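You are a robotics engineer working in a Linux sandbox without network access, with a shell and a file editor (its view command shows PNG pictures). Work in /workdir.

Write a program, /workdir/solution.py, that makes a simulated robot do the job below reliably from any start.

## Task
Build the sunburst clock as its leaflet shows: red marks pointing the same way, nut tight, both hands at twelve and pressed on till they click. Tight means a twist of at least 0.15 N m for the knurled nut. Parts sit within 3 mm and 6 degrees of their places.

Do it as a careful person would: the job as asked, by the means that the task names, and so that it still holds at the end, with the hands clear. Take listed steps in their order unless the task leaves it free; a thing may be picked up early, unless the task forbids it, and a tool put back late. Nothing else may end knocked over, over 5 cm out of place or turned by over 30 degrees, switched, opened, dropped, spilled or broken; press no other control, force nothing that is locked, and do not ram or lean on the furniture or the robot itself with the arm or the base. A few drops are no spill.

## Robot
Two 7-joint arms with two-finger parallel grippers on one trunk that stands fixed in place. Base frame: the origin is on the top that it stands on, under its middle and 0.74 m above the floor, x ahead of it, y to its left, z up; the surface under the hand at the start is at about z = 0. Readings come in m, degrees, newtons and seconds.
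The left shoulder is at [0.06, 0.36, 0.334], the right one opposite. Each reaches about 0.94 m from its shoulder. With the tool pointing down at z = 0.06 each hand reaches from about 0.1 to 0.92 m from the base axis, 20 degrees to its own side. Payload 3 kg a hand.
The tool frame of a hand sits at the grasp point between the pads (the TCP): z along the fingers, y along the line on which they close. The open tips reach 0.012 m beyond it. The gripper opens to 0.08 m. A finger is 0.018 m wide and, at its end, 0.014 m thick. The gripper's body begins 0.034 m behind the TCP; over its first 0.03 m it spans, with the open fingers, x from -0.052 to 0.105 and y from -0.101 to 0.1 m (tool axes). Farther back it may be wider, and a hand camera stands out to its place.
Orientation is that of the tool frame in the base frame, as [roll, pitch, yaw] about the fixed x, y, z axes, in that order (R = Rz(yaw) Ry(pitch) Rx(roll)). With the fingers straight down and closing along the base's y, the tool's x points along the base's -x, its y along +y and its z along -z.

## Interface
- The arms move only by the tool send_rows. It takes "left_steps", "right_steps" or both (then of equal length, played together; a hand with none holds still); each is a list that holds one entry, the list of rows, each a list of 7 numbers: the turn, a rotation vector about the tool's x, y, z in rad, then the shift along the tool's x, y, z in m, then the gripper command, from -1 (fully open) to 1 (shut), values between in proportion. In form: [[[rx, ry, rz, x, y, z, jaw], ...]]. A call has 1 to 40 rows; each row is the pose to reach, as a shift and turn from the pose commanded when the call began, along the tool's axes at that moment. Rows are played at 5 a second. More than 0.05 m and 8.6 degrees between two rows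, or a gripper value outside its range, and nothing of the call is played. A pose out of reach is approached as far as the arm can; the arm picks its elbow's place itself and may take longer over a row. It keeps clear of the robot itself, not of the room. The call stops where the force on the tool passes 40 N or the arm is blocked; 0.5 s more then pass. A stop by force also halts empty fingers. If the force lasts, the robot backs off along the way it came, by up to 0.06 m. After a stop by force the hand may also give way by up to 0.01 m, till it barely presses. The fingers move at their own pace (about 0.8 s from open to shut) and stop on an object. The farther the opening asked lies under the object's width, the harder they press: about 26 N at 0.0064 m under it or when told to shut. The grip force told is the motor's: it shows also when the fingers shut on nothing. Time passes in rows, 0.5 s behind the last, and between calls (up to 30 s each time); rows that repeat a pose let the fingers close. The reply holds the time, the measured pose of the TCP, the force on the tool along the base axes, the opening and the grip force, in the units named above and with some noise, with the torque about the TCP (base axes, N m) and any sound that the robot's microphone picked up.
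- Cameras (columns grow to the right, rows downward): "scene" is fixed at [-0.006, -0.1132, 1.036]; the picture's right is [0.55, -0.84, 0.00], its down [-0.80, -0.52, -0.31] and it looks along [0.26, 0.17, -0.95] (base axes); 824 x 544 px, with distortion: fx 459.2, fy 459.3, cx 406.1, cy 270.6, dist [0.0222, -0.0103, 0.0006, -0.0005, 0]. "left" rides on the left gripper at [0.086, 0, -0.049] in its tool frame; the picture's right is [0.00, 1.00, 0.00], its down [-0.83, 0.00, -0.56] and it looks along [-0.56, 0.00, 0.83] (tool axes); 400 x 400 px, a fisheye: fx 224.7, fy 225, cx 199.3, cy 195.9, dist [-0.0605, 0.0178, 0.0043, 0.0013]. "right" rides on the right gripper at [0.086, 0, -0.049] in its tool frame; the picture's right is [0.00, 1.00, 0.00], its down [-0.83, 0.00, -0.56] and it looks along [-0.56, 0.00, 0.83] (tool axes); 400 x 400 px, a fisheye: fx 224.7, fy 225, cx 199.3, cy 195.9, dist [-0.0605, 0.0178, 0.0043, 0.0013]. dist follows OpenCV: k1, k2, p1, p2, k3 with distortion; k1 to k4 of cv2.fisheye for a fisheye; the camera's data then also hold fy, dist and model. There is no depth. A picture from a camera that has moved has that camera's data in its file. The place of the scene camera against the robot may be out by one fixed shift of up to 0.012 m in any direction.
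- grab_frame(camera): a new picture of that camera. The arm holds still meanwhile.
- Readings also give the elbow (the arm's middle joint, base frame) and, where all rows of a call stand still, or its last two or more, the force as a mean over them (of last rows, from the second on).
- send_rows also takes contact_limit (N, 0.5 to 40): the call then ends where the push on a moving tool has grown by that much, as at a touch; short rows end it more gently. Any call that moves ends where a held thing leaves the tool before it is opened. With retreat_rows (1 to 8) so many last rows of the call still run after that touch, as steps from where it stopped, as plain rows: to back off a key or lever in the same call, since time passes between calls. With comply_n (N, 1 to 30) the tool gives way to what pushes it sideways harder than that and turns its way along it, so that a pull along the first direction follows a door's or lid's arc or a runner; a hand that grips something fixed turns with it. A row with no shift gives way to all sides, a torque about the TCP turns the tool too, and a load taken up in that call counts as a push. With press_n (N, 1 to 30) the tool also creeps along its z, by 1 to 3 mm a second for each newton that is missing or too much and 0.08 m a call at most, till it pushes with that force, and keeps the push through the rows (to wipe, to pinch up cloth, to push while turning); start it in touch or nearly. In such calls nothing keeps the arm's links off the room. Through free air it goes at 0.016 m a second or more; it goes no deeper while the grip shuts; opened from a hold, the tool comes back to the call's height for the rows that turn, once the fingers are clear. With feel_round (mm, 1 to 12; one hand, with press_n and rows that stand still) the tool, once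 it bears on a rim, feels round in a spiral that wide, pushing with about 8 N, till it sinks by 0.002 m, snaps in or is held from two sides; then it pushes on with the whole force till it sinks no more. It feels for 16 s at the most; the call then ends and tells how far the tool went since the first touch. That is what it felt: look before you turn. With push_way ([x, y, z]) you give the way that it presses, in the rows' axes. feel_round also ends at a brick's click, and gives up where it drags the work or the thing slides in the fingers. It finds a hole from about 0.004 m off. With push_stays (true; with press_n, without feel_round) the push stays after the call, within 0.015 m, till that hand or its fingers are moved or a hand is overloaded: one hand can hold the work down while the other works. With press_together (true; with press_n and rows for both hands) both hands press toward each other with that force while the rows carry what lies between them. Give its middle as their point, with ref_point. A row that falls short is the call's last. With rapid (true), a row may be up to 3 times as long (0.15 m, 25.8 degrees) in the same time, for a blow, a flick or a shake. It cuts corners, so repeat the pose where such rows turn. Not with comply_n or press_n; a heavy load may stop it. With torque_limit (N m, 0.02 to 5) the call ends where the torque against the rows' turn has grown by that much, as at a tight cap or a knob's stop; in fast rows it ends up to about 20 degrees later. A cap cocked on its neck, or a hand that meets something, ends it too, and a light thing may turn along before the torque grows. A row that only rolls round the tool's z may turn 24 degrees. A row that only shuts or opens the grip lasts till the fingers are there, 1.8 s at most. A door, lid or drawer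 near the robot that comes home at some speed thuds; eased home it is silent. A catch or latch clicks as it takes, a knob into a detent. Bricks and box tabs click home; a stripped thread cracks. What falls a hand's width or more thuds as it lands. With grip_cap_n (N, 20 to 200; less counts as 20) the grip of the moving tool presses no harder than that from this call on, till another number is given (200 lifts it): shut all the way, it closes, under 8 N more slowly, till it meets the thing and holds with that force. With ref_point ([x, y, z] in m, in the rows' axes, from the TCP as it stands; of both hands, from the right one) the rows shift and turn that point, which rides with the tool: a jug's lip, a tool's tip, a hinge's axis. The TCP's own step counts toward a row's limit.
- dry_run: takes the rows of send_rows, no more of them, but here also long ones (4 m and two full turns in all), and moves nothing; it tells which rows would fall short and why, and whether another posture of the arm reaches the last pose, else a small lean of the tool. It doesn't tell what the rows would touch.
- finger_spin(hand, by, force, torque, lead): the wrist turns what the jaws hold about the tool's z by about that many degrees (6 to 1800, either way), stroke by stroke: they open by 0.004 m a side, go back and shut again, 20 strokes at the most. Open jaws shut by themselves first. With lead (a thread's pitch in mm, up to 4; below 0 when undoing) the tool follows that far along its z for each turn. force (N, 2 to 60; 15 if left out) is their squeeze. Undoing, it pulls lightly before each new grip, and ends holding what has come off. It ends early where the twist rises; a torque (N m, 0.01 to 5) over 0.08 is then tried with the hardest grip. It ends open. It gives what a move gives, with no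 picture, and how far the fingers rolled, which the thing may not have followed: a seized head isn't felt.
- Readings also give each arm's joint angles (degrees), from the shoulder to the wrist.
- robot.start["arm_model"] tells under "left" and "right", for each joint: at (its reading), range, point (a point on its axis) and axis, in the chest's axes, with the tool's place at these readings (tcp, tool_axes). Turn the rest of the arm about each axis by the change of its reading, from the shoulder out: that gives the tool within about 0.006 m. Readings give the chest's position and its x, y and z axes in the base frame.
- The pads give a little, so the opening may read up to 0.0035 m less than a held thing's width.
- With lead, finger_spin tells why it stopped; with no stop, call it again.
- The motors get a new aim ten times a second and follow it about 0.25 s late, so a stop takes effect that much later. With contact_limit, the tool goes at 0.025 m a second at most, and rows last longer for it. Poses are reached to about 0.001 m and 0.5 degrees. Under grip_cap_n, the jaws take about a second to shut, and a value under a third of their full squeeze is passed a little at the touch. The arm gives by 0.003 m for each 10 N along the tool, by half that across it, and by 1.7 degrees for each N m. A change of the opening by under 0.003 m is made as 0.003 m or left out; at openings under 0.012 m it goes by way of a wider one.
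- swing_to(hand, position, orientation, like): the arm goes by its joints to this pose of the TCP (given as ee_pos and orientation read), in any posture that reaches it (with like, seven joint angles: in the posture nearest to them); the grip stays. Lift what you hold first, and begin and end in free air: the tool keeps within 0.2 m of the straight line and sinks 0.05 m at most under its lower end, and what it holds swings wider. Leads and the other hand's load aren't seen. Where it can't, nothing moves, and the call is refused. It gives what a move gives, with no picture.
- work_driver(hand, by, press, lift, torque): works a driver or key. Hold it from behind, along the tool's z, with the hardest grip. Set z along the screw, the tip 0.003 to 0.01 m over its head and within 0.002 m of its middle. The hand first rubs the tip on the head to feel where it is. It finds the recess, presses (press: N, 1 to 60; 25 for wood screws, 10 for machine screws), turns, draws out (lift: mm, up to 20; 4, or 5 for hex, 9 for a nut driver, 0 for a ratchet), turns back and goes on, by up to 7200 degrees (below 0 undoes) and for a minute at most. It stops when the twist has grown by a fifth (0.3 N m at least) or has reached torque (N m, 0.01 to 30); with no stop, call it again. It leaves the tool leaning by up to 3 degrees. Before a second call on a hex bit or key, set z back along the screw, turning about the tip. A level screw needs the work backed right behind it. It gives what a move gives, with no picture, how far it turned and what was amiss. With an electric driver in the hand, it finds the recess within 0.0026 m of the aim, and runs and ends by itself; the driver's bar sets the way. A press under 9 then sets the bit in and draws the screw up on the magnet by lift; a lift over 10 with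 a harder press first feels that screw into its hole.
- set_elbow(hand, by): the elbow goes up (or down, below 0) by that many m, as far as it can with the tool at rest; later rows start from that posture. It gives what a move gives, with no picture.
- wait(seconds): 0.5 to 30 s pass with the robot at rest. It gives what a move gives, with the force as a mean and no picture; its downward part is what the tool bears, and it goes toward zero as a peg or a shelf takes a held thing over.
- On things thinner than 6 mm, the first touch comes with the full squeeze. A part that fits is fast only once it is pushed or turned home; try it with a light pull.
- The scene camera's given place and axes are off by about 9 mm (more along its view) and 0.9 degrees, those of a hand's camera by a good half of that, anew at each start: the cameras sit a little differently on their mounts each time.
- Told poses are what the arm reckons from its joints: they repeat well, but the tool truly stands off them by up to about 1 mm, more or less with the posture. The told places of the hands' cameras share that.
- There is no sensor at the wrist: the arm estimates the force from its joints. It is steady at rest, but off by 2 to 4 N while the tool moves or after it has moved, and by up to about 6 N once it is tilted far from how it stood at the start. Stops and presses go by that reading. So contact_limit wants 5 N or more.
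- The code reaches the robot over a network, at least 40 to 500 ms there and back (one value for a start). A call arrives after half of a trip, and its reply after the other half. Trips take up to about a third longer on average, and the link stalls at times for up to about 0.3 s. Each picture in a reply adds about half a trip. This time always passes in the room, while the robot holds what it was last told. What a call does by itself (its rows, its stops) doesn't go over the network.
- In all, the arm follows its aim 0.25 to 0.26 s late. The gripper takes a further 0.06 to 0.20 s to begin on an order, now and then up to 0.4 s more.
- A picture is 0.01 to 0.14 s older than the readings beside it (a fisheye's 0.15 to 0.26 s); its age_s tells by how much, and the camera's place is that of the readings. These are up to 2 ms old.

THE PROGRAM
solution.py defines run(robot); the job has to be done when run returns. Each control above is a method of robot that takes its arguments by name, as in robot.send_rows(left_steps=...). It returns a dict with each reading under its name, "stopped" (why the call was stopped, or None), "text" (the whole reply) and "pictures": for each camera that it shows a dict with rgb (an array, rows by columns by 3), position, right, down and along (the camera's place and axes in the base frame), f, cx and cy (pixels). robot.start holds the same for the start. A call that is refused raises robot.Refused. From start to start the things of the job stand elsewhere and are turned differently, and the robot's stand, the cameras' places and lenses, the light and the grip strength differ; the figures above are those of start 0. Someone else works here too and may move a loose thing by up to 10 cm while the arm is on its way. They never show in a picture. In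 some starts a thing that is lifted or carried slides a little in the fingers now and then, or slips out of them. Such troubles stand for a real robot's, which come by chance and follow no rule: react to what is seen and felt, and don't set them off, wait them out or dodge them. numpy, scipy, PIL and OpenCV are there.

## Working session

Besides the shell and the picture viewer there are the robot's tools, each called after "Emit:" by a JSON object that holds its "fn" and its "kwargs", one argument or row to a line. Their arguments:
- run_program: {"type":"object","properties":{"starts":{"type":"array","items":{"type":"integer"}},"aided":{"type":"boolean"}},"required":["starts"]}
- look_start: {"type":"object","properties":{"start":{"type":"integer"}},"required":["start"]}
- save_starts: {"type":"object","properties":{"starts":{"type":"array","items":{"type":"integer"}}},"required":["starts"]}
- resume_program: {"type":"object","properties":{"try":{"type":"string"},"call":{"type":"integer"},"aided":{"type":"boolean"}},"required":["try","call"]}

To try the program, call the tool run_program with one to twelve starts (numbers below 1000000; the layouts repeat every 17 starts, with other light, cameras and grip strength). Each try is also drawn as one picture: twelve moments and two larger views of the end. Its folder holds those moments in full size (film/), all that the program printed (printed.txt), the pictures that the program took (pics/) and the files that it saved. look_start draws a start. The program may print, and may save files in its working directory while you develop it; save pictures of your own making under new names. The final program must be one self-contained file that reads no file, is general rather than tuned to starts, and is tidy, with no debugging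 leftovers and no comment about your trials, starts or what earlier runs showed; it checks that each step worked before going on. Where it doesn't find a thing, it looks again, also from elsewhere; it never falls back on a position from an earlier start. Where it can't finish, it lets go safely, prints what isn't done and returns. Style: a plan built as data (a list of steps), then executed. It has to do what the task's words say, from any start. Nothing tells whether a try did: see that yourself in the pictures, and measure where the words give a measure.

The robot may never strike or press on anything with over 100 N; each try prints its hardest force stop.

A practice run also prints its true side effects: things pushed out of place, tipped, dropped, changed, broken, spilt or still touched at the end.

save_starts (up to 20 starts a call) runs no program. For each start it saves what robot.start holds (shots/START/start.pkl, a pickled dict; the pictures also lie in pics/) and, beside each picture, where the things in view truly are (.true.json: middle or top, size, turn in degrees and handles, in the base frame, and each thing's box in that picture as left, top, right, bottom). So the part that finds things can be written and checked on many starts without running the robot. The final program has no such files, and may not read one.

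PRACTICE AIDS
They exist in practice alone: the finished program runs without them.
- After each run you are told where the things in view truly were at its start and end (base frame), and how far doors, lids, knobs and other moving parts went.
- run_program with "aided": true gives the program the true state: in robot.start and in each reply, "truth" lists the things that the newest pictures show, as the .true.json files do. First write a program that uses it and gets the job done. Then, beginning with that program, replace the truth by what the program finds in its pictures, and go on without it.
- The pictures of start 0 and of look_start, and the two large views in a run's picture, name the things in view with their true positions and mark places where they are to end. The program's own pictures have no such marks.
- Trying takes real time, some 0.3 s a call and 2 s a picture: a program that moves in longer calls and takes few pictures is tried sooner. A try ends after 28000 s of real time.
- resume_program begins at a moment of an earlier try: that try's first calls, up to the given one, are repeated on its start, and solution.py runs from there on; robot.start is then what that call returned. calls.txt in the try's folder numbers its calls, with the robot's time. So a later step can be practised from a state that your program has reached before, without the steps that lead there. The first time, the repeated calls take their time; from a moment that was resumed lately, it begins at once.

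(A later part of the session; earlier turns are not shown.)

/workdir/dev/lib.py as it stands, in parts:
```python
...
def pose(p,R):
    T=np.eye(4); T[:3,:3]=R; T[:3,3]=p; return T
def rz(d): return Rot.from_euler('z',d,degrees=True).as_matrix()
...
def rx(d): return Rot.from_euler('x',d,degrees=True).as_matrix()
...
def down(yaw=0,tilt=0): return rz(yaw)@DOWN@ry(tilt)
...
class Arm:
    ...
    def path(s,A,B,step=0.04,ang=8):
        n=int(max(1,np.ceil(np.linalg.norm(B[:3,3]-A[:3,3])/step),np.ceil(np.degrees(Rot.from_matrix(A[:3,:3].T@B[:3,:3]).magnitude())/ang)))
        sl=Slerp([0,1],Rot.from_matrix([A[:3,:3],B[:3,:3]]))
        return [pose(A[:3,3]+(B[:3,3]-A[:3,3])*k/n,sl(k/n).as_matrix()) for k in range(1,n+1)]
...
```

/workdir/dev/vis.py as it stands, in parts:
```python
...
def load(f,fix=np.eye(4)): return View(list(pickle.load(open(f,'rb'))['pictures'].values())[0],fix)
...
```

View /workdir/dev/v.png

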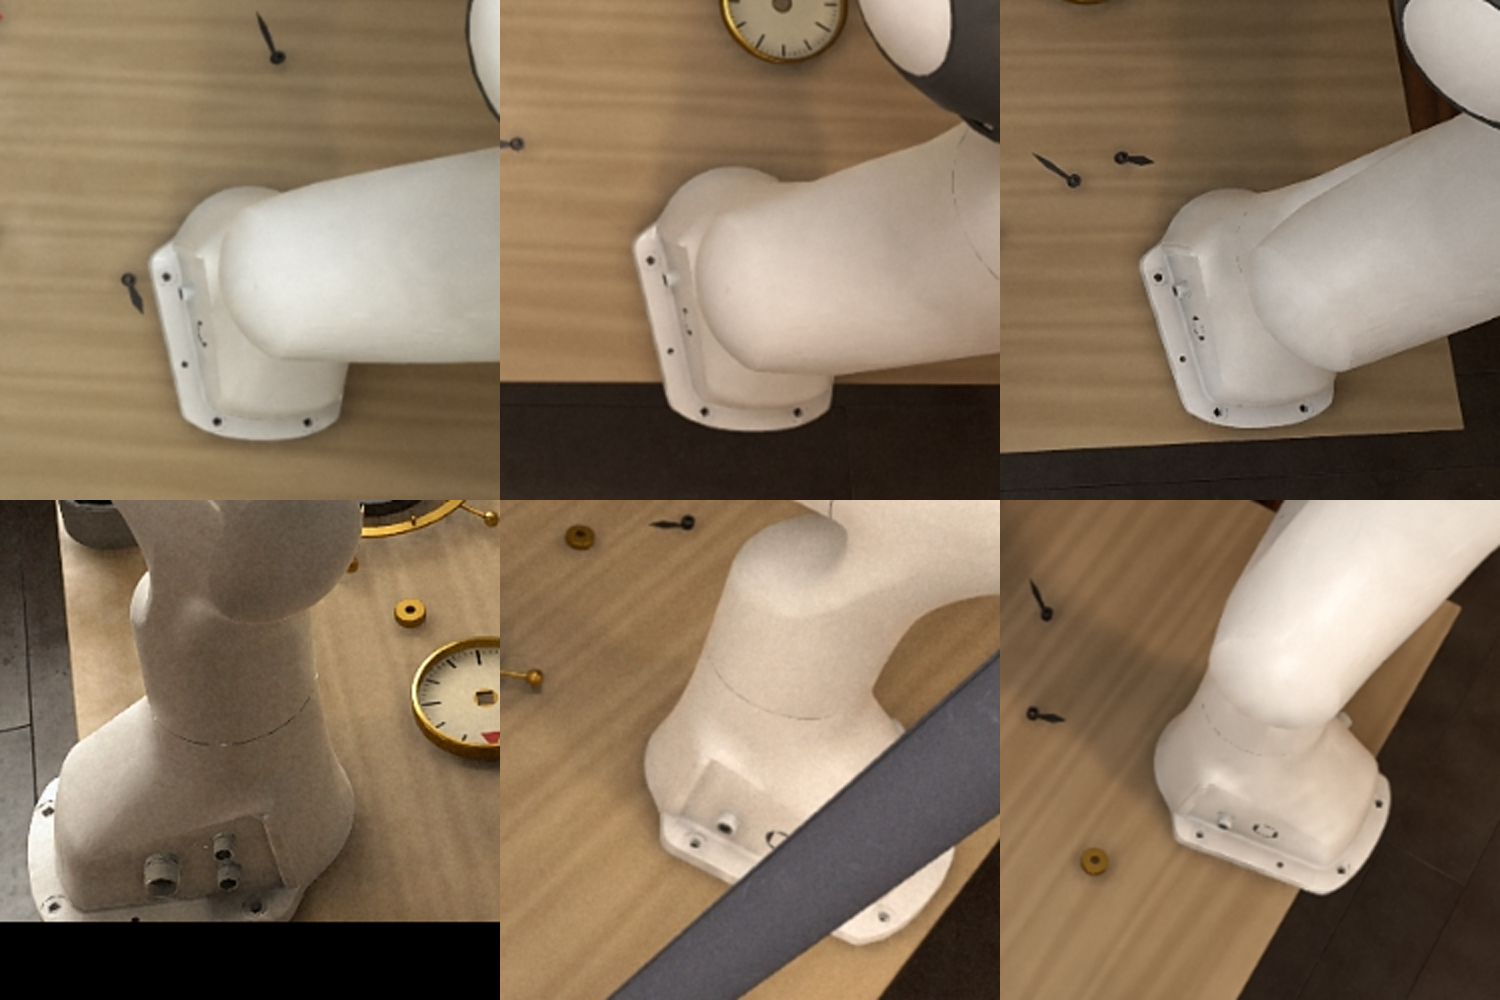

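```bash
cd /workdir; cat > dev/kin.py <<'E'
import sys; sys.path.insert(0,'/workdir/dev')
from lib import *
DH=[(0,.333,0),(0,0,-90),(0,.316,90),(.0825,0,90),(-.0825,.384,-90),(0,0,90),(.088,0,90)]
SIGN=np.array([1,1,1,-1,1,-1,1.]); ZERO=np.array([0,0,0,0,0,180,45.])
LIM=np.array([[-164,164],[-99,99],[-164,164],[6,174],[-164,164],[-33,179],[-209,119.]])
FLANGE=pose([0,0,.2072],rz(135))
def link(j,q):
    a,d,al=DH[j]; t=np.radians(SIGN[j]*np.asarray(q,float)+ZERO[j]); Z=np.zeros(t.shape+(4,4)); c,s=np.cos(t),np.sin(t)
    Z[...,0,0]=Z[...,1,1]=c; Z[...,0,1]=-s; Z[...,1,0]=s; Z[...,2,2]=Z[...,3,3]=1; Z[...,2,3]=d
    return pose([a,0,0],rx(al))@Z
def mir(side): return np.diag([1,-1 if side=='left' else 1,1,1.])
def root(side): return mir(side)@pose([.06,-.36,.001],np.eye(3))
def frames(q,side):
    q=np.asarray(q,float); T=np.broadcast_to(root(side),q.shape[:-1]+(4,4)); out=[T]
    for j in range(7): T=T@link(j,q[...,j]); out.append(T)
    out.append(T@FLANGE@mir(side)); return np.stack(out,-3)
def fk(q,side): return frames(q,side)[...,-1,:,:]
def ik(T,side,q7=None):
    q7=np.arange(-207,118,3.) if q7 is None else q7
    inv=np.linalg.inv
    F6=inv(root(side))@T@mir(side)@inv(FLANGE)@inv(link(6,q7))
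    u=np.array([0,0,.333])-F6[:,:3,3]; D=np.linalg.norm(u,axis=1)
    a,b=np.hypot(.316,.0825),np.hypot(.384,.0825)
    out=[]
    with np.errstate(invalid='ignore'):
        inner=np.arccos((a*a+b*b-D*D)/(2*a*b)); q4=180-np.degrees(inner-np.arctan2(.0825,.316)-np.arctan2(.0825,.384))
        u5=inv(link(3,np.nan_to_num(q4))@link(4,0*q7))[:,:3,:]@[0,0,-.316,1]
        u6=np.einsum('nij,ni->nj',F6[:,:3,:3],u)
        for s6 in(1,-1):
            t6=np.degrees(np.arctan2(u6[:,0],u6[:,1])+s6*np.arccos(u5[:,2]/np.hypot(u6[:,0],u6[:,1])))
            q6=(180-t6+90)%360-90; ok=np.isfinite(q6+q4); q6=np.nan_to_num(q6)
            w=np.einsum('nij,nj->ni',link(5,q6)[:,:3,:3],u6)
            q5=(np.degrees(np.arctan2(u5[:,1],u5[:,0])-np.arctan2(w[:,1],w[:,0]))+180)%360-180
            R3=(F6@inv(link(3,np.nan_to_num(q4))@link(4,q5)@link(5,q6)))[:,:3,:3]
            for s2 in(1,-1):
                q2=s2*np.degrees(np.arccos(np.clip(R3[:,2,2],-1,1)))
                q1=np.degrees(np.arctan2(s2*R3[:,1,2],s2*R3[:,0,2])); q3=np.degrees(np.arctan2(s2*R3[:,2,1],-s2*R3[:,2,0]))
                out.append(np.stack([q1,q2,q3,q4,q5,q6,q7],1)[ok])
    Q=np.vstack(out); return Q[((Q>=LIM[:,0])&(Q<=LIM[:,1])).all(1)]
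def rpy(T): return [float(a) for a in Rot.from_matrix(T[:3,:3]).as_euler('xyz',degrees=True)]
if __name__=='__main__':
    for side in['left','right']:
        q=np.array([20,10,15,140,10,30,30.]); T=fk(q,side); t=time.time(); Q=ik(T,side); print(time.time()-t,len(Q),abs(fk(Q,side)-T).max(),Q[np.argmin(abs(Q-q).sum(1))])
    for r in [.1,.14,.18,.2,.22,.24,.26,.28]:
        for tilt in[0,15,30]:
            Q=ik(pose([.06+r,-.36,.014],down(0,tilt)),'right')
            if len(Q):
                z=frames(Q,'right')[:,4,2,3]; print(r,tilt,len(Q),Q[np.argmax(z)].round(),z.max().round(2))
            else: print(r,tilt,0)
E
python3 dev/kin.py
```

```text
0.0011916160583496094 61 1.3461454173580023e-15 [ 20.  10.  15. 140.  10.  30.  30.]
0.000736236572265625 61 1.3461454173580023e-15 [ 20.  10.  15. 140.  10.  30.  30.]
0.1 0 0
0.1 15 35 [  2.  21.  23. 174. 115.  -2. -90.] 0.6
0.1 30 35 [  10.   36.  -14.  153. -163.  -22. -201.] 0.54
0.14 0 37 [  34.   17.  -13.  170.  150.    8. -129.] 0.61
0.14 15 65 [ -20.   27.   36.  164.  123.  -14. -108.] 0.58
0.14 30 52 [ 67.  21. -46. 174.  51.  32. -33.] 0.61
0.18 0 65 [ -38.   18.   15.  167. -134.    6.  111.] 0.61
0.18 15 76 [ 64.  19. -39. 173.  72.  19. -48.] 0.61
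0.18 30 65 [ -0.  12.   0. 171.   0.  27.   0.] 0.63
0.2 0 75 [ -39.   19.   16.  166. -126.    6.  102.] 0.61
0.2 15 86 [ 37.  14. -21. 174.  49.  12. -33.] 0.62
0.2 30 65 [ -0.  13.   0. 168.   0.  29.   0.] 0.62
0.22 0 95 [ -35.   19.   13.  164. -119.    5.   96.] 0.61
0.22 15 91 [  7.  12.  -3. 174.   9.  10.  -6.] 0.63
0.22 30 65 [ -0.  14.   0. 165.   0.  31.   0.] 0.62
0.24 0 135 [ 29.  19.  -8. 162. 111.   3. -90.] 0.61
0.24 15 89 [ -0.  12.   0. 171.   0.  12.   0.] 0.63
0.24 30 65 [ -0.  16.   0. 161.   0.  33.   0.] 0.62
0.26 0 155 [-11.  17.  19. 174.  28. -12. -21.] 0.61
0.26 15 87 [ -0.  13.   0. 168.   0.  14.   0.] 0.62
0.26 30 65 [ -0.  17.   0. 158.   0.  35.   0.] 0.61
0.28 0 124 [ -0.  17.   0. 172.   0.  -9.   0.] 0.61
0.28 15 79 [ -0.  14.   0. 164.   0.  16.   0.] 0.62
0.28 30 65 [  0.  18.   0. 155.   0.  37.   0.] 0.61
```

```bash
cd /workdir; cat > solution.py <<'E'
import sys; sys.path.insert(0,'/workdir/dev')
from kin import *
def run(robot):
    t=[0]
    def extra(r): return [l for l in r['text'].split('\n') if not l.startswith(('left_','right_','chest','t:'))]
    def swing(h,q,note=''):
        T=fk(np.array(q,float),h); t0=time.time()
        try:
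            r=robot.swing_to(hand=h,position=[float(a) for a in T[:3,3]],orientation=rpy(T),like=[float(a) for a in q])
        except robot.Refused as e:
            print(note,'REFUSED',np.round(q),e); return
        print(note,np.round(q),'dq',np.round(np.array(r[h+'_joint angles'])-q,1),'dp',np.round((r[h+'_ee_pos']-T[:3,3])*1e3,1),'dt',round(r['t']-t[0],1),'real',round(time.time()-t0,1),extra(r)); t[0]=r['t']
        return r
    swing('left',[-45,-30,0,135,0,75,-45],'park')
    swing('right',[20,-10,10,130,0,60,0],'ready')
    swing('right',[20,-10,10,130,0,60,-200],'j7')
    swing('right',[20,-10,10,130,0,60,100],'j7')
    T=pose([.35,-.2,.15],down()); Q=ik(T,'right'); Q=Q[Q[:,1]>0]
    for q1 in [20,60,-10]:
        swing('right',Q[np.argmin(abs(Q[:,0]-q1))],'self')
    def near(T,h,q): Q=ik(T,h,np.arange(-207,118,1.)); return Q[np.argmin(((Q-q)**2).sum(1))]
    q=np.array([20,10,10,160,0,10,30.])
    for z in [.1,.06,.04,.025]:
        q=near(pose([.35,-.3,z],down()),'right',q); swing('right',q,f'low{z}')
    q=near(pose([.35,-.3,.15],down()),'right',q); swing('right',q,'up')
    q=np.array([-35,19,13,164,-119,5,96.])
    for r_,z in [(.22,.15),(.22,.05),(.18,.05),(.16,.05),(.14,.05)]:
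        q=near(pose([.06+r_,-.36,z],down(180)),'right',[29,19,-8,162,111,3,-200]) if 0 else near(pose([.06+r_,-.36,z],down(180)),'right',q if z<.1 else [-35,19,13,164,-119,5,-84.]); swing('right',q,f'close{r_} {z}')
    swing('right',[-45,-30,0,135,0,75,-45],'park')
    swing('left',[60,20,10,120,0,40,0],'l')
    for z in [.25,.12,.06,.03]:
        Q=ik(pose([.046,-.247,z],down(-90)),'left'); F=frames(Q,'left'); Q=Q[(F[:,4,0,3]>.14)&(Q[:,1]>0)]; F=frames(Q,'left')
        swing('left',Q[np.argmax(F[:,4,2,3])],f'far {z}')
    r=robot.dry_run(left_steps=[[[0,0,0,-.005*k,0,0,-1] for k in range(1,10)]]); print(r['text'])
    robot.grab_frame(camera='scene')
E
```

```text
(no output)
```

Emit:
{"fn": "run_program", "kwargs": {
  "starts": [4]
}}

```text
start 4: the program ran to its end; ended at 52 s after 25 calls; force stops 0; side effects: none; picture: runs/004_start4/film.png
truly, at the start (base frame, m): clock back middle [0.301, -0.004, 0.028], turned 174.0 degrees; long brown ray middle [0.239, 0.26, 0.014], turned 79.0 degrees; long brown ray middle [0.331, 0.246, 0.014], turned 81.0 degrees; long brown ray middle [0.423, 0.232, 0.014], turned 83.0 degrees; short teal ray middle [0.282, 0.239, 0.014], turned 79.0 degrees; short teal ray middle [0.375, 0.225, 0.014], turned 81.0 degrees; short teal ray middle [0.468, 0.211, 0.014], turned 83.0 degrees; clock dial middle [0.382, -0.277, 0.007], turned -78.0 degrees; knurled nut middle [0.09, -0.115, 0.005], turned 69.0 degrees; short hour hand middle [0.033, -0.252, 0.005], turned 112.0 degrees; long minute hand middle [0.271, -0.383, 0.005], turned -70.0 degrees; clock leaflet middle [0.568, -0.084, 0.133], turned -90.0 degrees; ray rest middle [0.35, 0.234, 0.005], turned -99.0 degrees; medium tree tier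 middle [0.345, 0.535, 0.031], turned -108.0 degrees; star middle [0.19, 0.4, 0.035], turned -90.0 degrees; yellow peg light middle [0.209, 0.447, 0.025], turned -150.0 degrees
truly, at the end (base frame, m): clock back middle [0.301, -0.004, 0.028], turned 174.0 degrees; long brown ray middle [0.239, 0.26, 0.014], turned 79.0 degrees; long brown ray middle [0.331, 0.246, 0.014], turned 81.0 degrees; long brown ray middle [0.423, 0.232, 0.014], turned 83.0 degrees; short teal ray middle [0.282, 0.239, 0.014], turned 79.0 degrees; short teal ray middle [0.375, 0.225, 0.014], turned 81.0 degrees; short teal ray middle [0.468, 0.211, 0.014], turned 83.0 degrees; clock dial middle [0.382, -0.277, 0.007], turned -78.0 degrees; knurled nut middle [0.09, -0.115, 0.005], turned 69.0 degrees; short hour hand middle [0.033, -0.252, 0.005], turned 112.0 degrees; long minute hand middle [0.271, -0.383, 0.005], turned -70.0 degrees; clock leaflet middle [0.568, -0.084, 0.133], turned -90.0 degrees
  0  60   0] dq [-2.9 -0.1  2.8  0.   0.4 -0.2 -0.4] dp [ 0.9  0.  -0. ] dt 1.9 real 1.3 []
j7 [  20  -10   10  130    0   60 -200] dq [ 3.2  0.1 -3.  -0.1 -0.7  0.1  0.5] dp [-0.1  0.5  0.6] dt 6.2 real 3.5 []
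j7 [ 20 -10  10 130   0  60 100] dq [-1.5  0.   1.4  0.1  0.3 -0.1 -0.1] dp [ 0.3 -0.2 -0. ] dt 7.8 real 5.5 []
self [-80.  82.  95. 161. -82.  84.  81.] dq [-0.4 -3.3  0.2  0.2  1.2 -3.1 -0.3] dp [-0.  -0.4 -0.3] dt 4.3 real 4.2 []
self REFUSED [137.  92. -95. 161.  86.  93. -24.] it found no way there; nothing moved
self [-80.  82.  95. 161. -82.  84.  81.] dq [-0.4 -3.3  0.2  0.1  1.3 -3.  -0.3] dp [-0.  -0.5 -0.4] dt 0.9 real 0.6 []
low0.1 [ 36. -10. -30. 174. -19.  15.  24.] dq [ 4.3 -0.4 -5.4 -0.2 -2.6  0.3  1.4] dp [ 0.  -0.4  0.1] dt 5.5 real 3.8 []
low0.06 [ 24.   3. -10. 173.   8.   4.   6.] dq [-1.1  0.2  1.5 -0.1  2.6  0.1 -2.2] dp [-0.3 -0.5 -0.3] dt 1.5 real 1.5 []
low0.04 [ 14.   9.   1. 172.   9.  -1.   5.] dq [ 3.3 -0.  -1.5 -0.3  5.2  0.4 -3.6] dp [ 0.3 -0.   0.3] dt 1.1 real 0.6 []
low0.025 [ 11.  14.   3. 171.   9.  -4.   5.] dq [ 1.5  0.2  0.3 -0.3  5.4  0.3 -3.8] dp [-0.2  0.1 -0.4] dt 1.0 real 0.7 []
up [ -7. -24.  25. 174.  21.  30.  -2.] dq [-3.1 -0.6  4.  -0.1  3.4  0.4 -2.2] dp [-0.1 -0.4  0.4] dt 1.9 real 1.5 []
close0.22 0.15 [ -77.  -18.   65.  160. -148.  -32.  -40.] dq [-0.1  0.4  0.  -0.1 -0.5  0.2  0.5] dp [ 0.  -0.7 -0.2] dt 4.8 real 3.6 []
close0.22 0.05 REFUSED [-129.  -21.  112.  171.  -93.  -20. -103.] it found no way there; nothing moved
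close0.18 0.05 [ -15.    6.  -11.  174. -115.   -1.  -91.] dq [-2.5  0.3  2.6 -0.6 -2.6 -0.1  2.8] dp [ 0.4 -0.3  0.3] dt 3.0 real 2.1 []
close0.16 0.05 [ -18.    6.   -7.  174. -128.   -1.  -77.] dq [-5.6  0.1  5.6 -0.3 -2.2  0.3  2.2] dp [-0.  -0.5  0.1] dt 1.2 real 1.5 []
close0.14 0.05 REFUSED [ -19.    6.   -4.  174. -142.   -1.  -61.] it found no way there; nothing moved
park [-45 -30   0 135   0  75 -45] dq [ 2.4 -0.3 -2.   0.2 -1.1 -0.2  1.1] dp [-0.1  0.3  0.5] dt 3.9 real 2.7 []
l [ 60  20  10 120   0  40   0] dq [-1.7  0.2  1.8  0.  -1.4  0.   1.1] dp [-0.4  0.1 -0.3] dt 3.8 real 3.4 []
far 0.25 REFUSED [ 40.  26.  57. 110. -25.  58.  18.] it found no way there; nothing moved
far 0.12 REFUSED [ 55.  34.  38. 113. -30.  43.  21.] it found no way there; nothing moved
far 0.06 REFUSED [ 63.  39.  28. 112. -30.  36.  21.] it found no way there; nothing moved
far 0.03 REFUSED [ 62.  43.  29. 111. -35.  35.  24.] it found no way there; nothing moved
every row is in reach
```

View /workdir/runs/004_start4/film.png

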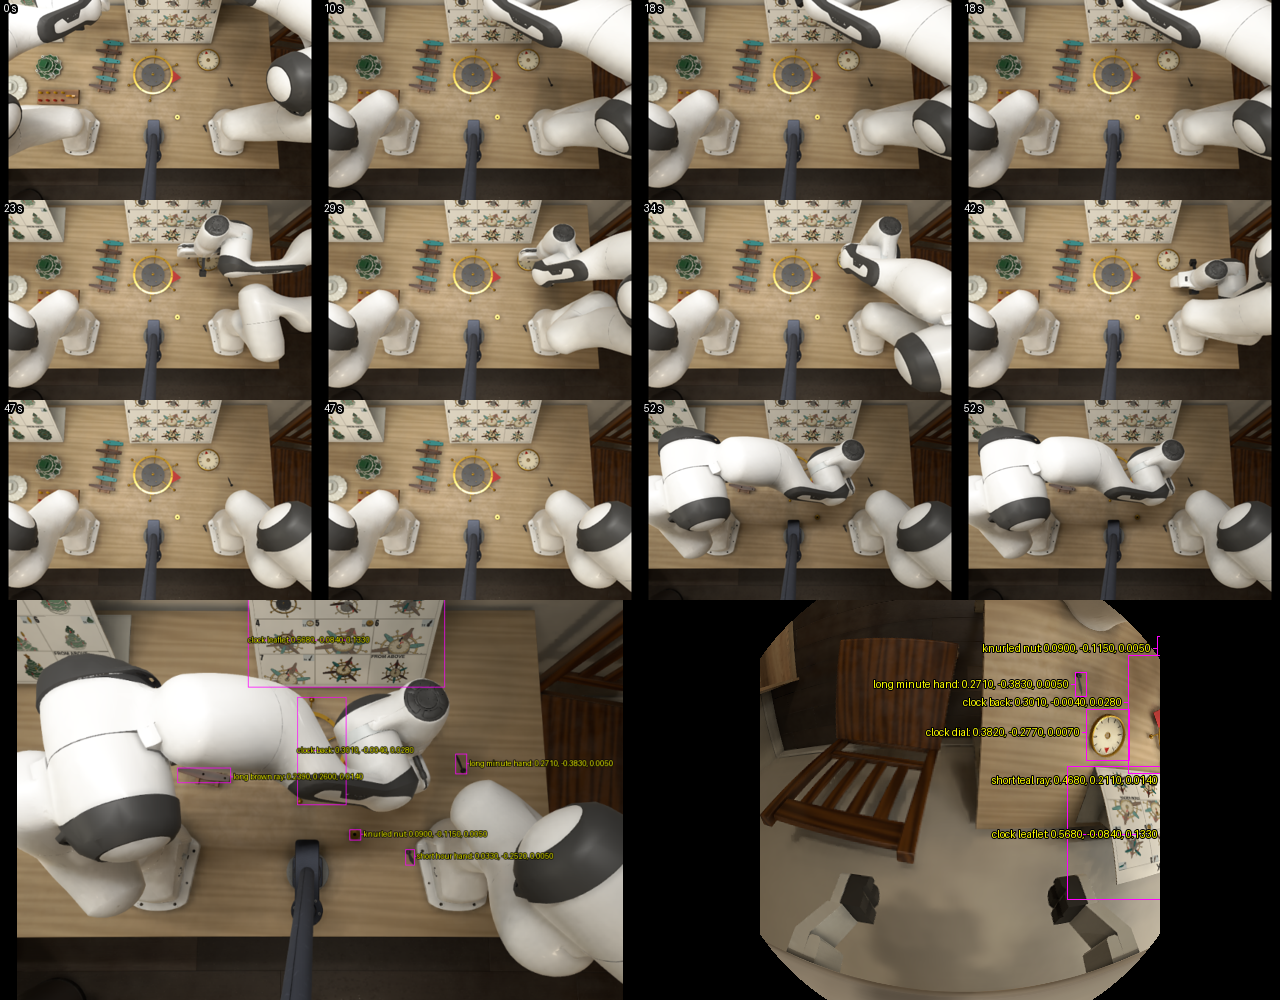

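```bash
mkdir -p /workdir/src; cd /workdir; cat > src/a_geom.py <<'E'
"""Builds the sunburst clock: rays, dial, nut and hands, in the order of its leaflet.

Every part is found by matching its known outline against the pictures of the hand
cameras, which are first calibrated on the clock back. Lengths are in m, angles in degrees.
"""
from collections import namedtuple
from itertools import product

import cv2
import numpy as np
from numpy.linalg import inv, norm
from scipy import fft
from scipy.spatial.transform import Rotation

MM = 0.001
SIDES = ("right", "left")


class Setback(Exception):
    """A step did not work out as planned; it may be tried again."""


# ---------------------------------------------------------------- poses

def pose(position=(0, 0, 0), axes=np.eye(3)):
    result = np.eye(4)
    result[:3, :3], result[:3, 3] = axes, position
    return result


def turn(axis, degrees):
    return pose(axes=Rotation.from_euler(axis, degrees, degrees=True).as_matrix())


def shift(x=0.0, y=0.0, z=0.0):
    return pose((x, y, z))


def twist(vector):
    """The pose of a shift (first three numbers) and a rotation vector (last three, rad)."""
    return pose(vector[:3], Rotation.from_rotvec(vector[3:]).as_matrix())


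def untwist(frame):
    return np.r_[frame[:3, 3], Rotation.from_matrix(frame[:3, :3]).as_rotvec()]


def carry(frame, points):
    return np.asarray(points) @ frame[:3, :3].T + frame[:3, 3]


def heading(frame):
    return np.degrees(np.arctan2(frame[1, 0], frame[0, 0]))


def lean(frame):
    return np.degrees(np.arccos(np.clip(frame[2, 2], -1, 1)))


def angle_of(frame):
    return np.degrees(norm(untwist(frame)[3:]))


def wrap(degrees):
    return (degrees + 180) % 360 - 180


def level(frame, z):
    """The same place and heading, lying flat at height z."""
    return shift(frame[0, 3], frame[1, 3], z) @ turn("z", heading(frame))


def downward(yaw=0.0, tilt=0.0):
    """Fingers down with the camera looking toward yaw; a positive tilt raises the camera."""
    return turn("z", yaw) @ turn("y", 180 + tilt)


E
cat > src/d_kin.py <<'E'
# ---------------------------------------------------------------- the arms' build

# Modified DH rows (a, d, alpha) of the right arm; the left arm is its mirror image.
LINKS = [(0, 0.333, 0), (0, 0, -90), (0, 0.316, 90), (0.0825, 0, 90),
         (-0.0825, 0.384, -90), (0, 0, 90), (0.088, 0, 90)]
LINK_STARTS = [shift(a) @ turn("x", alpha) @ shift(z=d) for a, d, alpha in LINKS]
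JOINT_SIGN = np.array([1, 1, 1, -1, 1, -1, 1])
JOINT_ZERO = np.array([0, 0, 0, 0, 0, 180, 45])
JOINT_RANGE = np.array([[-164, 164], [-99, 99], [-164, 164], [6, 174],
                        [-164, 164], [-33, 179], [-209, 119]])
FLANGE = shift(z=0.2072) @ turn("z", 135)
MIRROR = {"right": np.eye(4), "left": np.diag([1.0, -1, 1, 1])}
ROOT = {side: MIRROR[side] @ shift(0.06, -0.36, 0.001) for side in SIDES}
TIP = 0.012
TOOL = 8

# Balls that cover an arm: link (8 is the tool), centre in that link's frame, radius.
BALLS = np.array([
    (0, 0, 0, .035, .072), (0, 0, 0, .1, .062), (0, -.075, 0, .04, .072),
    (1, 0, 0, -.17, .056), (1, 0, 0, -.12, .056), (1, 0, -.04, -.06, .056),
    (1, 0, -.03, 0, .058), (1, 0, -.075, 0, .056),
    (2, 0, 0, .03, .058), (2, 0, 0, .075, .056), (2, 0, -.06, .04, .056),
    (2, 0, -.12, 0, .056), (2, 0, -.17, 0, .056),
    (3, 0, 0, -.1, .057), (3, .04, .03, -.04, .055), (3, .08, .06, 0, .054),
    (4, 0, 0, .06, .054), (4, -.04, .03, .03, .054), (4, -.08, .095, 0, .057),
    (5, 0, 0, -.22, .057), (5, 0, .045, -.18, .045), (5, 0, .075, -.13, .035),
    (5, 0, .085, -.07, .035), (5, 0, .08, 0, .05), (5, 0, .03, 0, .05),
    (6, 0, 0, .009, .05), (6, .045, 0, 0, .047), (6, .088, .04, 0, .045), (6, .088, 0, 0, .045),
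    (7, 0, 0, .07, .045), (7, .04, .04, .085, .03),
    *[(TOOL, 0, y, z, .029) for y in (-.074, -.037, 0, .037, .074) for z in (-.063, -.085)],
    (TOOL, -.028, 0, -.07, .024), (TOOL, .055, 0, -.085, .02), (TOOL, .089, 0, -.055, .021)])
BALL_LINK = BALLS[:, 0].astype(int)
SELF_PAIRS = np.array([(a, b) for a, b in product(range(len(BALLS)), repeat=2)
                       if (BALL_LINK[a] <= 2 and BALL_LINK[b] >= 5)
                       or (BALL_LINK[a] == 5 and BALL_LINK[b] == TOOL)]).T
# The trunk between the arms: its pole, its bracket and its foot.
TRUNK = np.array([*[(0.013 - 0.235 * z, 0, z, 0.022) for z in np.arange(0.14, 1.0, 0.025)],
                  *[(x, 0, 0.12, 0.032) for x in (-0.09, -0.05, -0.01, 0.035)],
                  (-0.01, 0, 0.025, 0.058), (-0.01, 0, 0.065, 0.058)])


def link(joint, degrees):
    angle = np.radians(JOINT_SIGN[joint] * np.asarray(degrees, float) + JOINT_ZERO[joint])
    spin = np.zeros(angle.shape + (4, 4))
    spin[..., 0, 0] = spin[..., 1, 1] = np.cos(angle)
    spin[..., 1, 0], spin[..., 0, 1] = np.sin(angle), -np.sin(angle)
    spin[..., 2, 2] = spin[..., 3, 3] = 1
    return LINK_STARTS[joint] @ spin


def link_frames(side, postures):
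    """The frames of the base, the seven links and the tool, for each posture."""
    postures = np.asarray(postures, float)
    frames = [np.broadcast_to(ROOT[side], postures.shape[:-1] + (4, 4))]
    for joint in range(7):
        frames.append(frames[-1] @ link(joint, postures[..., joint]))
    frames.append(frames[-1] @ FLANGE @ MIRROR[side])
    return np.stack(frames, -3)


def tool_of(side, postures):
    return link_frames(side, postures)[..., TOOL, :, :]


def ball_centres(frames, balls=BALLS):
    owners = frames[..., balls[:, 0].astype(int), :3, :]
    return np.einsum("...ij,...j->...i", owners[..., :3], balls[:, 1:4]) + owners[..., 3]


def range_left(postures):
    return np.minimum(postures - JOINT_RANGE[:, 0], JOINT_RANGE[:, 1] - postures)


def postures_for(side, tool):
    """The postures that put the tool at this pose, sampled along the last joint."""
    q7 = np.arange(*JOINT_RANGE[6], 2.0)
    wrist = inv(ROOT[side]) @ tool @ MIRROR[side] @ inv(FLANGE) @ inv(link(6, q7))
    reach = np.array([0, 0, LINKS[0][1]]) - wrist[:, :3, 3]
    upper, offset, fore = LINKS[2][1], LINKS[3][0], LINKS[4][1]
    a, b = np.hypot(upper, offset), np.hypot(fore, offset)
    bend = (a * a + b * b - (reach ** 2).sum(1)) / (2 * a * b)
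    q4 = 180 - np.degrees(np.arccos(np.clip(bend, -1, 1))
                          - np.arctan2(offset, upper) - np.arctan2(offset, fore))
    in_forearm = inv(link(3, q4) @ link(4, 0 * q7))[:, :3] @ [0, 0, -upper, 1]
    in_wrist = np.einsum("nij,ni->nj", wrist[:, :3, :3], reach)
    cone = in_forearm[:, 2] / np.hypot(in_wrist[:, 0], in_wrist[:, 1])
    found = []
    for wrist_way, shoulder_way in product((1, -1), repeat=2):
        q6 = np.arctan2(in_wrist[:, 0], in_wrist[:, 1]) + wrist_way * np.arccos(np.clip(cone, -1, 1))
        q6 = 90 + wrap(90 - np.degrees(q6))
        turned = np.einsum("nij,nj->ni", link(5, q6)[:, :3, :3], in_wrist)
        q5 = wrap(np.degrees(np.arctan2(in_forearm[:, 1], in_forearm[:, 0])
                             - np.arctan2(turned[:, 1], turned[:, 0])))
        axes = shoulder_way * (wrist @ inv(link(3, q4) @ link(4, q5) @ link(5, q6)))
        q1 = np.degrees(np.arctan2(axes[:, 1, 2], axes[:, 0, 2]))
        q2 = shoulder_way * np.degrees(np.arccos(np.clip(shoulder_way * axes[:, 2, 2], -1, 1)))
        q3 = np.degrees(np.arctan2(axes[:, 2, 1], -axes[:, 2, 0]))
        found.append(np.stack([q1, q2, q3, q4, q5, q6, q7], 1)[(abs(bend) < 1) & (abs(cone) < 1)])
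    found = np.vstack(found)
    return found[range_left(found).min(1) > 0] if len(found) else found


def follow(side, postures, tool):
    """The postures after moving the tool to a pose nearby with the least joint motion."""
    handed = JOINT_SIGN * MIRROR[side][1, 1]
    for _ in range(3):
        frames = link_frames(side, postures)
        now = frames[:, TOOL]
        axes = frames[:, 1:8, :3, 2] * handed[:, None]
        levers = now[:, None, :3, 3] - frames[:, 1:8, :3, 3]
        rates = np.concatenate([np.cross(axes, levers), axes], 2)
        error = np.c_[tool[:3, 3] - now[:, :3, 3],
                      Rotation.from_matrix(tool[:3, :3] @ now[:, :3, :3].transpose(0, 2, 1)).as_rotvec()]
        weights = np.linalg.solve(rates.transpose(0, 2, 1) @ rates + 1e-6 * np.eye(6), error[..., None])
        postures = postures + np.degrees(rates @ weights)[..., 0]
    return postures


def between(start, goal, step, swivel=8.0):
    """Poses on the straight way from start (left out) to goal."""
    spin = untwist(inv(start) @ goal)[3:]
    way = goal[:3, 3] - start[:3, 3]
    count = int(np.ceil(max(norm(way) / step, np.degrees(norm(spin)) / swivel, 1)))
    return [pose(start[:3, 3] + way * k / count,
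                 start[:3, :3] @ Rotation.from_rotvec(spin * k / count).as_matrix())
            for k in range(1, count + 1)]


# ---------------------------------------------------------------- keeping clear

MARGIN = 0.006
TRAVEL_HEIGHT = 0.062
LEAFLET_WIDTH, LEAFLET_HEIGHT, LEAFLET_SLOPE = 0.42, 0.265, 62.0
WALL_BEHIND_LEAFLET = 0.21
CLUTTER_HEIGHT = 0.085


class Room:
    """What the arms have to keep clear of: each other, the trunk, the leaflet, the table's load."""

    def __init__(self):
        self.postures = {}
        self.leaflet = None
        self.clock = None
        self.clutter = None

    def clearance(self, side, postures, load=np.zeros((0, 5)), floor=0.0):
        """The smallest gap in each posture; the load's balls have to stay above the floor."""
        balls = np.vstack([BALLS, load])
        centres, radii = ball_centres(link_frames(side, postures), balls), balls[:, 4]
        a, b = SELF_PAIRS
        own = norm(centres[:, a] - centres[:, b], axis=2) - radii[a] - radii[b]
        moving = balls[:, 0] >= 2
        is_load = (np.arange(len(balls)) >= len(BALLS))[moving]
        centres, radii, links = centres[:, moving], radii[moving], balls[moving, 0]

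        other = SIDES[1 - SIDES.index(side)]
        fixed = np.vstack([TRUNK, np.c_[ball_centres(link_frames(other, self.postures[other])), BALLS[:, 4]]])
        squares = (centres ** 2).sum(2)[..., None] - 2 * centres @ fixed[:, :3].T + (fixed[:, :3] ** 2).sum(1)
        gaps = [(np.sqrt(np.maximum(squares, 0)) - fixed[:, 3]).min(2)]

        z = centres[..., 2]
        gaps.append(z - np.where(is_load, floor - MARGIN, np.where(links <= 4, 0.2, max(floor - MARGIN, 0.02))))
        if self.leaflet is None:
            gaps.append(np.maximum(z - LEAFLET_HEIGHT, 0.38 - centres[..., 0]))
        else:
            x, y, _ = np.moveaxis(carry(inv(self.leaflet), centres), -1, 0)
            slope = np.radians(LEAFLET_SLOPE)
            ahead = np.maximum(z * np.cos(slope) - x * np.sin(slope), z - LEAFLET_HEIGHT)
            gaps.append(np.maximum(ahead, abs(y) - LEAFLET_WIDTH / 2) - 0.006)
            gaps.append(WALL_BEHIND_LEAFLET - x)
        if self.clutter is not None:
            gaps.append(np.maximum(z - CLUTTER_HEIGHT, -carry(inv(self.clutter), centres)[..., 0]))
        if self.clock is not None:
            off_axis = norm(centres[..., :2] - self.clock[:2, 3], axis=2)
            for radius, height in ((0.06, 0.036), (0.004, 0.053)):
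                gaps.append(np.where(is_load, 1.0, np.maximum(off_axis - radius, z - height)))
        return np.minimum((np.min(gaps, 0) - radii).min(1), own.min(1))

    def best_posture(self, side, tools, near, load=np.zeros((0, 5))):
        """Cost and posture at the last of these poses, from which rows lead back through the others."""
        postures = postures_for(side, tools[0])
        cost = np.zeros(len(postures))
        stops = [tools[0]] + [p for a, b in zip(tools, tools[1:]) for p in between(a, b, 0.035, 15.0)]
        for tool in stops:
            if len(postures):
                postures = follow(side, postures, tool)
                keep = range_left(postures).min(1) > 2
                postures, cost = postures[keep], cost[keep]
            if not len(postures):
                return np.inf, None
            gap = self.clearance(side, postures, load)
            elbow = link_frames(side, postures)[:, 4, 2, 3]
            strain = (2 * np.exp(-range_left(postures) / 7).sum(1) + 3 * np.exp(-gap / 0.015)
                      + 30 * np.maximum(0.62 - elbow, 0) ** 2 + (postures[:, 4] / 120) ** 2)
            postures, cost = postures[gap > MARGIN], np.maximum(cost, strain)[gap > MARGIN]
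        if not len(postures):
            return np.inf, None
        cost = cost + ((postures[:, [0, 2]] - [20, 10]) ** 2).sum(1) / 110 ** 2 + norm(postures - near, axis=1) / 500
        return cost.min(), postures[cost.argmin()]

    def passable(self, side, route, load):
        """Whether the joints can go straight from posture to posture, at a safe height."""
        steps = np.vstack([np.linspace(a, b, 2 + int(abs(b - a).max() / 3)) for a, b in zip(route, route[1:])])
        gaps = self.clearance(side, steps, load, TRAVEL_HEIGHT)
        from_start, from_goal = (abs(steps - steps[end]).max(1) for end in (0, -1))
        needed = np.minimum(np.minimum(gaps[0] + from_start * 4e-4, gaps[-1] + from_goal * 4e-4) - 0.002, 0.018)
        return bool((gaps > needed).all() and tool_of(side, steps)[:, 2, 2].max() < -0.45)

    def route(self, side, goal, load, chance):
        """Postures that lead to the goal, or None."""
        start = self.postures[side]

        def raised(posture, by):
            tool = tool_of(side, posture)
            for stop in between(tool, shift(z=by) @ tool, 0.04):
                posture = follow(side, posture[None], stop)[0]
            return np.clip(posture, *(JOINT_RANGE + [3, -3]).T)

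        def detours():
            yield []
            middle = (start + goal) / 2
            for by in (0.04, 0.1, 0.18):
                yield [raised(middle, by)]
                yield [raised(start, by), raised(goal, by)]
            for spread in np.linspace(8, 40, 150):
                aside = chance.normal(0, spread, 7) * [1, 0.4, 1, 0.6, 0.6, 0.6, 1.5]
                ends = np.clip([start + aside, middle + aside, goal + aside], *(JOINT_RANGE + [8, -8]).T)
                yield [ends[1]]
                yield [ends[0], ends[2]]

        for stops in detours():
            if self.passable(side, [start, *stops, goal], load):
                return [*stops, goal]
        return None


E
cat > dev/t_kin.py <<'E'
import time
exec(open('/workdir/src/a_geom.py').read()+open('/workdir/src/d_kin.py').read())
np.set_printoptions(precision=3,suppress=True,linewidth=200)
R=Room(); R.postures={'left':np.array([-45,-30,0,135,0,75,-45.]),'right':np.array([-45,-30,0,135,0,75,-45.])}
R.leaflet=shift(0.4715,-0.084)
print(R.clearance('right',np.array([[-18,6,-7,174,-128,-1,-77],[-15,6,-11,174,-115,-1,-91],[-19,6,-4,174,-142,-1,-61],[-129,-21,112,171,-93,-20,-103],[-77,-18,65,160,-148,-32,-40],[137,92,-95,161,86,93,-24],[-80,82,95,161,-82,84,81]])))
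print(R.clearance('left',np.array([[40,26,57,110,-25,58,18],[55,34,38,113,-30,43,21],[62,43,29,111,-35,35,24],[60,20,10,120,0,40,0]])))
for side in SIDES:
    T=shift(.35,0,.03)@downward(30,10); t=time.time(); c,q=R.best_posture(side,[T,shift(z=.06)@T],R.postures[side]); print(time.time()-t,c,q,abs(tool_of(side,q)-shift(z=.06)@T).max())
    t=time.time(); print(R.route(side,q,np.array([[8,0,0,0,.012]]),np.random.default_rng(0)),time.time()-t)
for park in ([-45,-30,0,135,0,75,-45.],[-90,-10,0,125,0,65,-45.]):
  R.postures['right']=np.array(park); print(tool_of('right',R.postures['right'])[:3,3])
  for side in SIDES:
    for tilt in (0,10,20,30,40):
        row=[]
        for yaw in range(0,360,30):
            T=shift(.046,-.247,.014)@downward(yaw,tilt); row.append(R.best_posture(side,[T,shift(z=.06)@T],R.postures[side])[0])
        print(side,tilt,np.round(row,1))
E
python3 dev/t_kin.py
```

```text
[ 0.025  0.013  0.025 -0.027  0.047 -0.015  0.021]
[-0.034 -0.034  0.     0.06 ]
0.018257856369018555 0.47939965408351237 [ 30.128  16.633  19.297 137.95   -3.703  35.836  22.306] 2.3373730034803586e-11
[array([ 30.128,  16.633,  19.297, 137.95 ,  -3.703,  35.836,  22.306])] 0.0025777816772460938
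0.015126943588256836 0.5493952154724762 [ 28.387  14.871  20.442 143.014  10.866  25.455  68.375] 3.607026136109859e-11
[array([ 28.387,  14.871,  20.442, 143.014,  10.866,  25.455,  68.375])] 0.0022916793823242188
[ 0.338 -0.638  0.422]
right 0 [inf inf inf inf inf inf inf inf inf inf inf inf]
right 10 [inf inf inf inf inf inf inf inf inf inf inf inf]
right 20 [inf inf inf inf inf inf inf inf inf inf inf inf]
right 30 [inf inf inf inf inf inf inf inf inf inf inf inf]
right 40 [inf inf inf inf inf inf inf inf inf inf inf inf]
left 0 [inf inf inf inf inf inf inf inf inf inf inf inf]
left 10 [inf inf inf inf inf inf inf inf inf inf inf inf]
left 20 [inf inf inf inf inf inf inf inf inf inf inf inf]
left 30 [inf inf inf inf inf inf inf inf inf inf inf inf]
left 40 [inf inf inf inf inf inf inf inf inf inf inf inf]
[ 0.06  -0.857  0.365]
right 0 [inf inf inf inf inf inf inf inf inf inf inf inf]
right 10 [inf inf inf inf inf inf inf inf inf inf inf inf]
right 20 [inf inf inf inf inf inf inf inf inf inf inf inf]
right 30 [inf inf inf inf inf inf inf inf inf inf inf inf]
right 40 [inf inf inf inf inf inf inf inf inf inf inf inf]
left 0 [inf inf inf inf inf inf inf inf inf inf inf inf]
left 10 [inf inf inf inf inf inf inf inf inf inf inf inf]
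left 20 [inf inf inf inf inf inf inf inf inf inf inf inf]
left 30 [inf inf inf inf inf inf inf inf inf inf inf inf]
left 40 [inf inf inf inf inf inf inf inf inf inf inf inf]
```

```bash
cd /workdir; cat > dev/t_kin.py <<'E'
import time
exec(open('/workdir/src/a_geom.py').read()+open('/workdir/src/d_kin.py').read())
np.set_printoptions(precision=3,suppress=True,linewidth=200)
R=Room(); R.postures={'left':np.array([-45,-30,0,135,0,75,-45.]),'right':np.array([-45,-30,0,135,0,75,-45.])}
R.leaflet=shift(0.4715,-0.084)
for park in ([-90,-10,0,125,0,65,-45.],):
  R.postures['right']=np.array(park); print(tool_of('right',R.postures['right'])[:3,3])
  for side in SIDES:
    print(side,list(range(0,360,15)))
    for tilt in (-15,-10,-5,0,10,20,30,40):
        row=[]
        for yaw in range(0,360,15):
            T=shift(.046,-.247,.014)@downward(yaw,tilt); Q=postures_for(side,T)
            row.append(R.clearance(side,Q).max()*1e3 if len(Q) else -99)
        print(tilt,' '.join('%4d'%v for v in row))
E
python3 dev/t_kin.py
```

```text
[ 0.06  -0.857  0.365]
right [0, 15, 30, 45, 60, 75, 90, 105, 120, 135, 150, 165, 180, 195, 210, 225, 240, 255, 270, 285, 300, 315, 330, 345]
-15  -38  -51  -52  -99  -99  -99  -99  -99  -99  -99  -99  -52  -50  -37  -22   -5    3    3    3    3   -4  -21  -33  -38
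-10  -42  -52  -48  -99  -99  -99  -99  -99  -99  -99  -99  -48  -51  -41  -26   -9    8   11   11    9   -8  -24  -34  -36
-5  -46  -51  -42  -41  -99  -99  -99  -99  -99  -99  -35  -43  -51  -45  -30  -13    3    9    7    5  -12  -27  -35  -34
0  -49  -49  -36  -35  -44  -38  -49  -49  -35  -29  -35  -37  -49  -49  -36  -19   -1    4    1    0  -16  -29  -35  -37
10  -51  -41  -26  -20  -26  -29  -41  -41  -28  -24  -34  -36  -42  -52  -48  -99  -99  -99  -99  -99  -99  -99  -99  -48
20  -48  -35  -19   -4   -9  -23  -32  -32  -23  -18  -32  -40  -36  -49  -55  -46  -99  -99  -99  -99  -99  -99  -47  -55
30  -47  -31  -12    6   -2  -12  -17  -17  -11  -12  -30  -43  -44  -47  -57  -56  -40  -99  -99  -99  -99  -55  -57  -56
40  -47  -27   -6    5    5    2    0    0    2   -7  -27  -44  -52  -48  -60  -59  -48  -57  -74  -73  -62  -73  -60  -59
left [0, 15, 30, 45, 60, 75, 90, 105, 120, 135, 150, 165, 180, 195, 210, 225, 240, 255, 270, 285, 300, 315, 330, 345]
-15  -38  -51  -52  -49  -64  -54  -72  -71  -47  -37  -41  -52  -50  -37  -22   -5    3    3    3    3   -4  -21  -33  -38
-10  -42  -52  -48  -46  -59  -50  -66  -65  -44  -35  -35  -48  -51  -41  -26   -9    8   11   11    9   -8  -24  -34  -36
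-5  -46  -51  -42  -41  -52  -45  -58  -57  -40  -32  -35  -43  -51  -45  -30  -13    3    9    7    5  -12  -27  -35  -34
0  -49  -49  -36  -35  -44  -38  -49  -49  -35  -29  -35  -37  -49  -49  -36  -19   -1    4    1    0  -16  -29  -35  -37
10  -51  -41  -26  -20  -26  -29  -41  -41  -28  -24  -34  -36  -42  -52  -48  -33  -23  -26  -24  -22  -25  -35  -35  -48
20  -48  -35  -19   -4   -9  -23  -32  -32  -23  -18  -32  -40  -36  -49  -55  -46  -49  -58  -56  -55  -44  -40  -47  -55
30  -47  -31  -12    6   -2  -12  -17  -17  -11  -12  -30  -43  -44  -47  -57  -56  -54  -54  -78  -77  -52  -44  -57  -56
40  -47  -27   -6    5    5    2    0    0    2   -7  -27  -44  -52  -48  -60  -59  -73  -60  -74  -73  -56  -49  -60  -59
```

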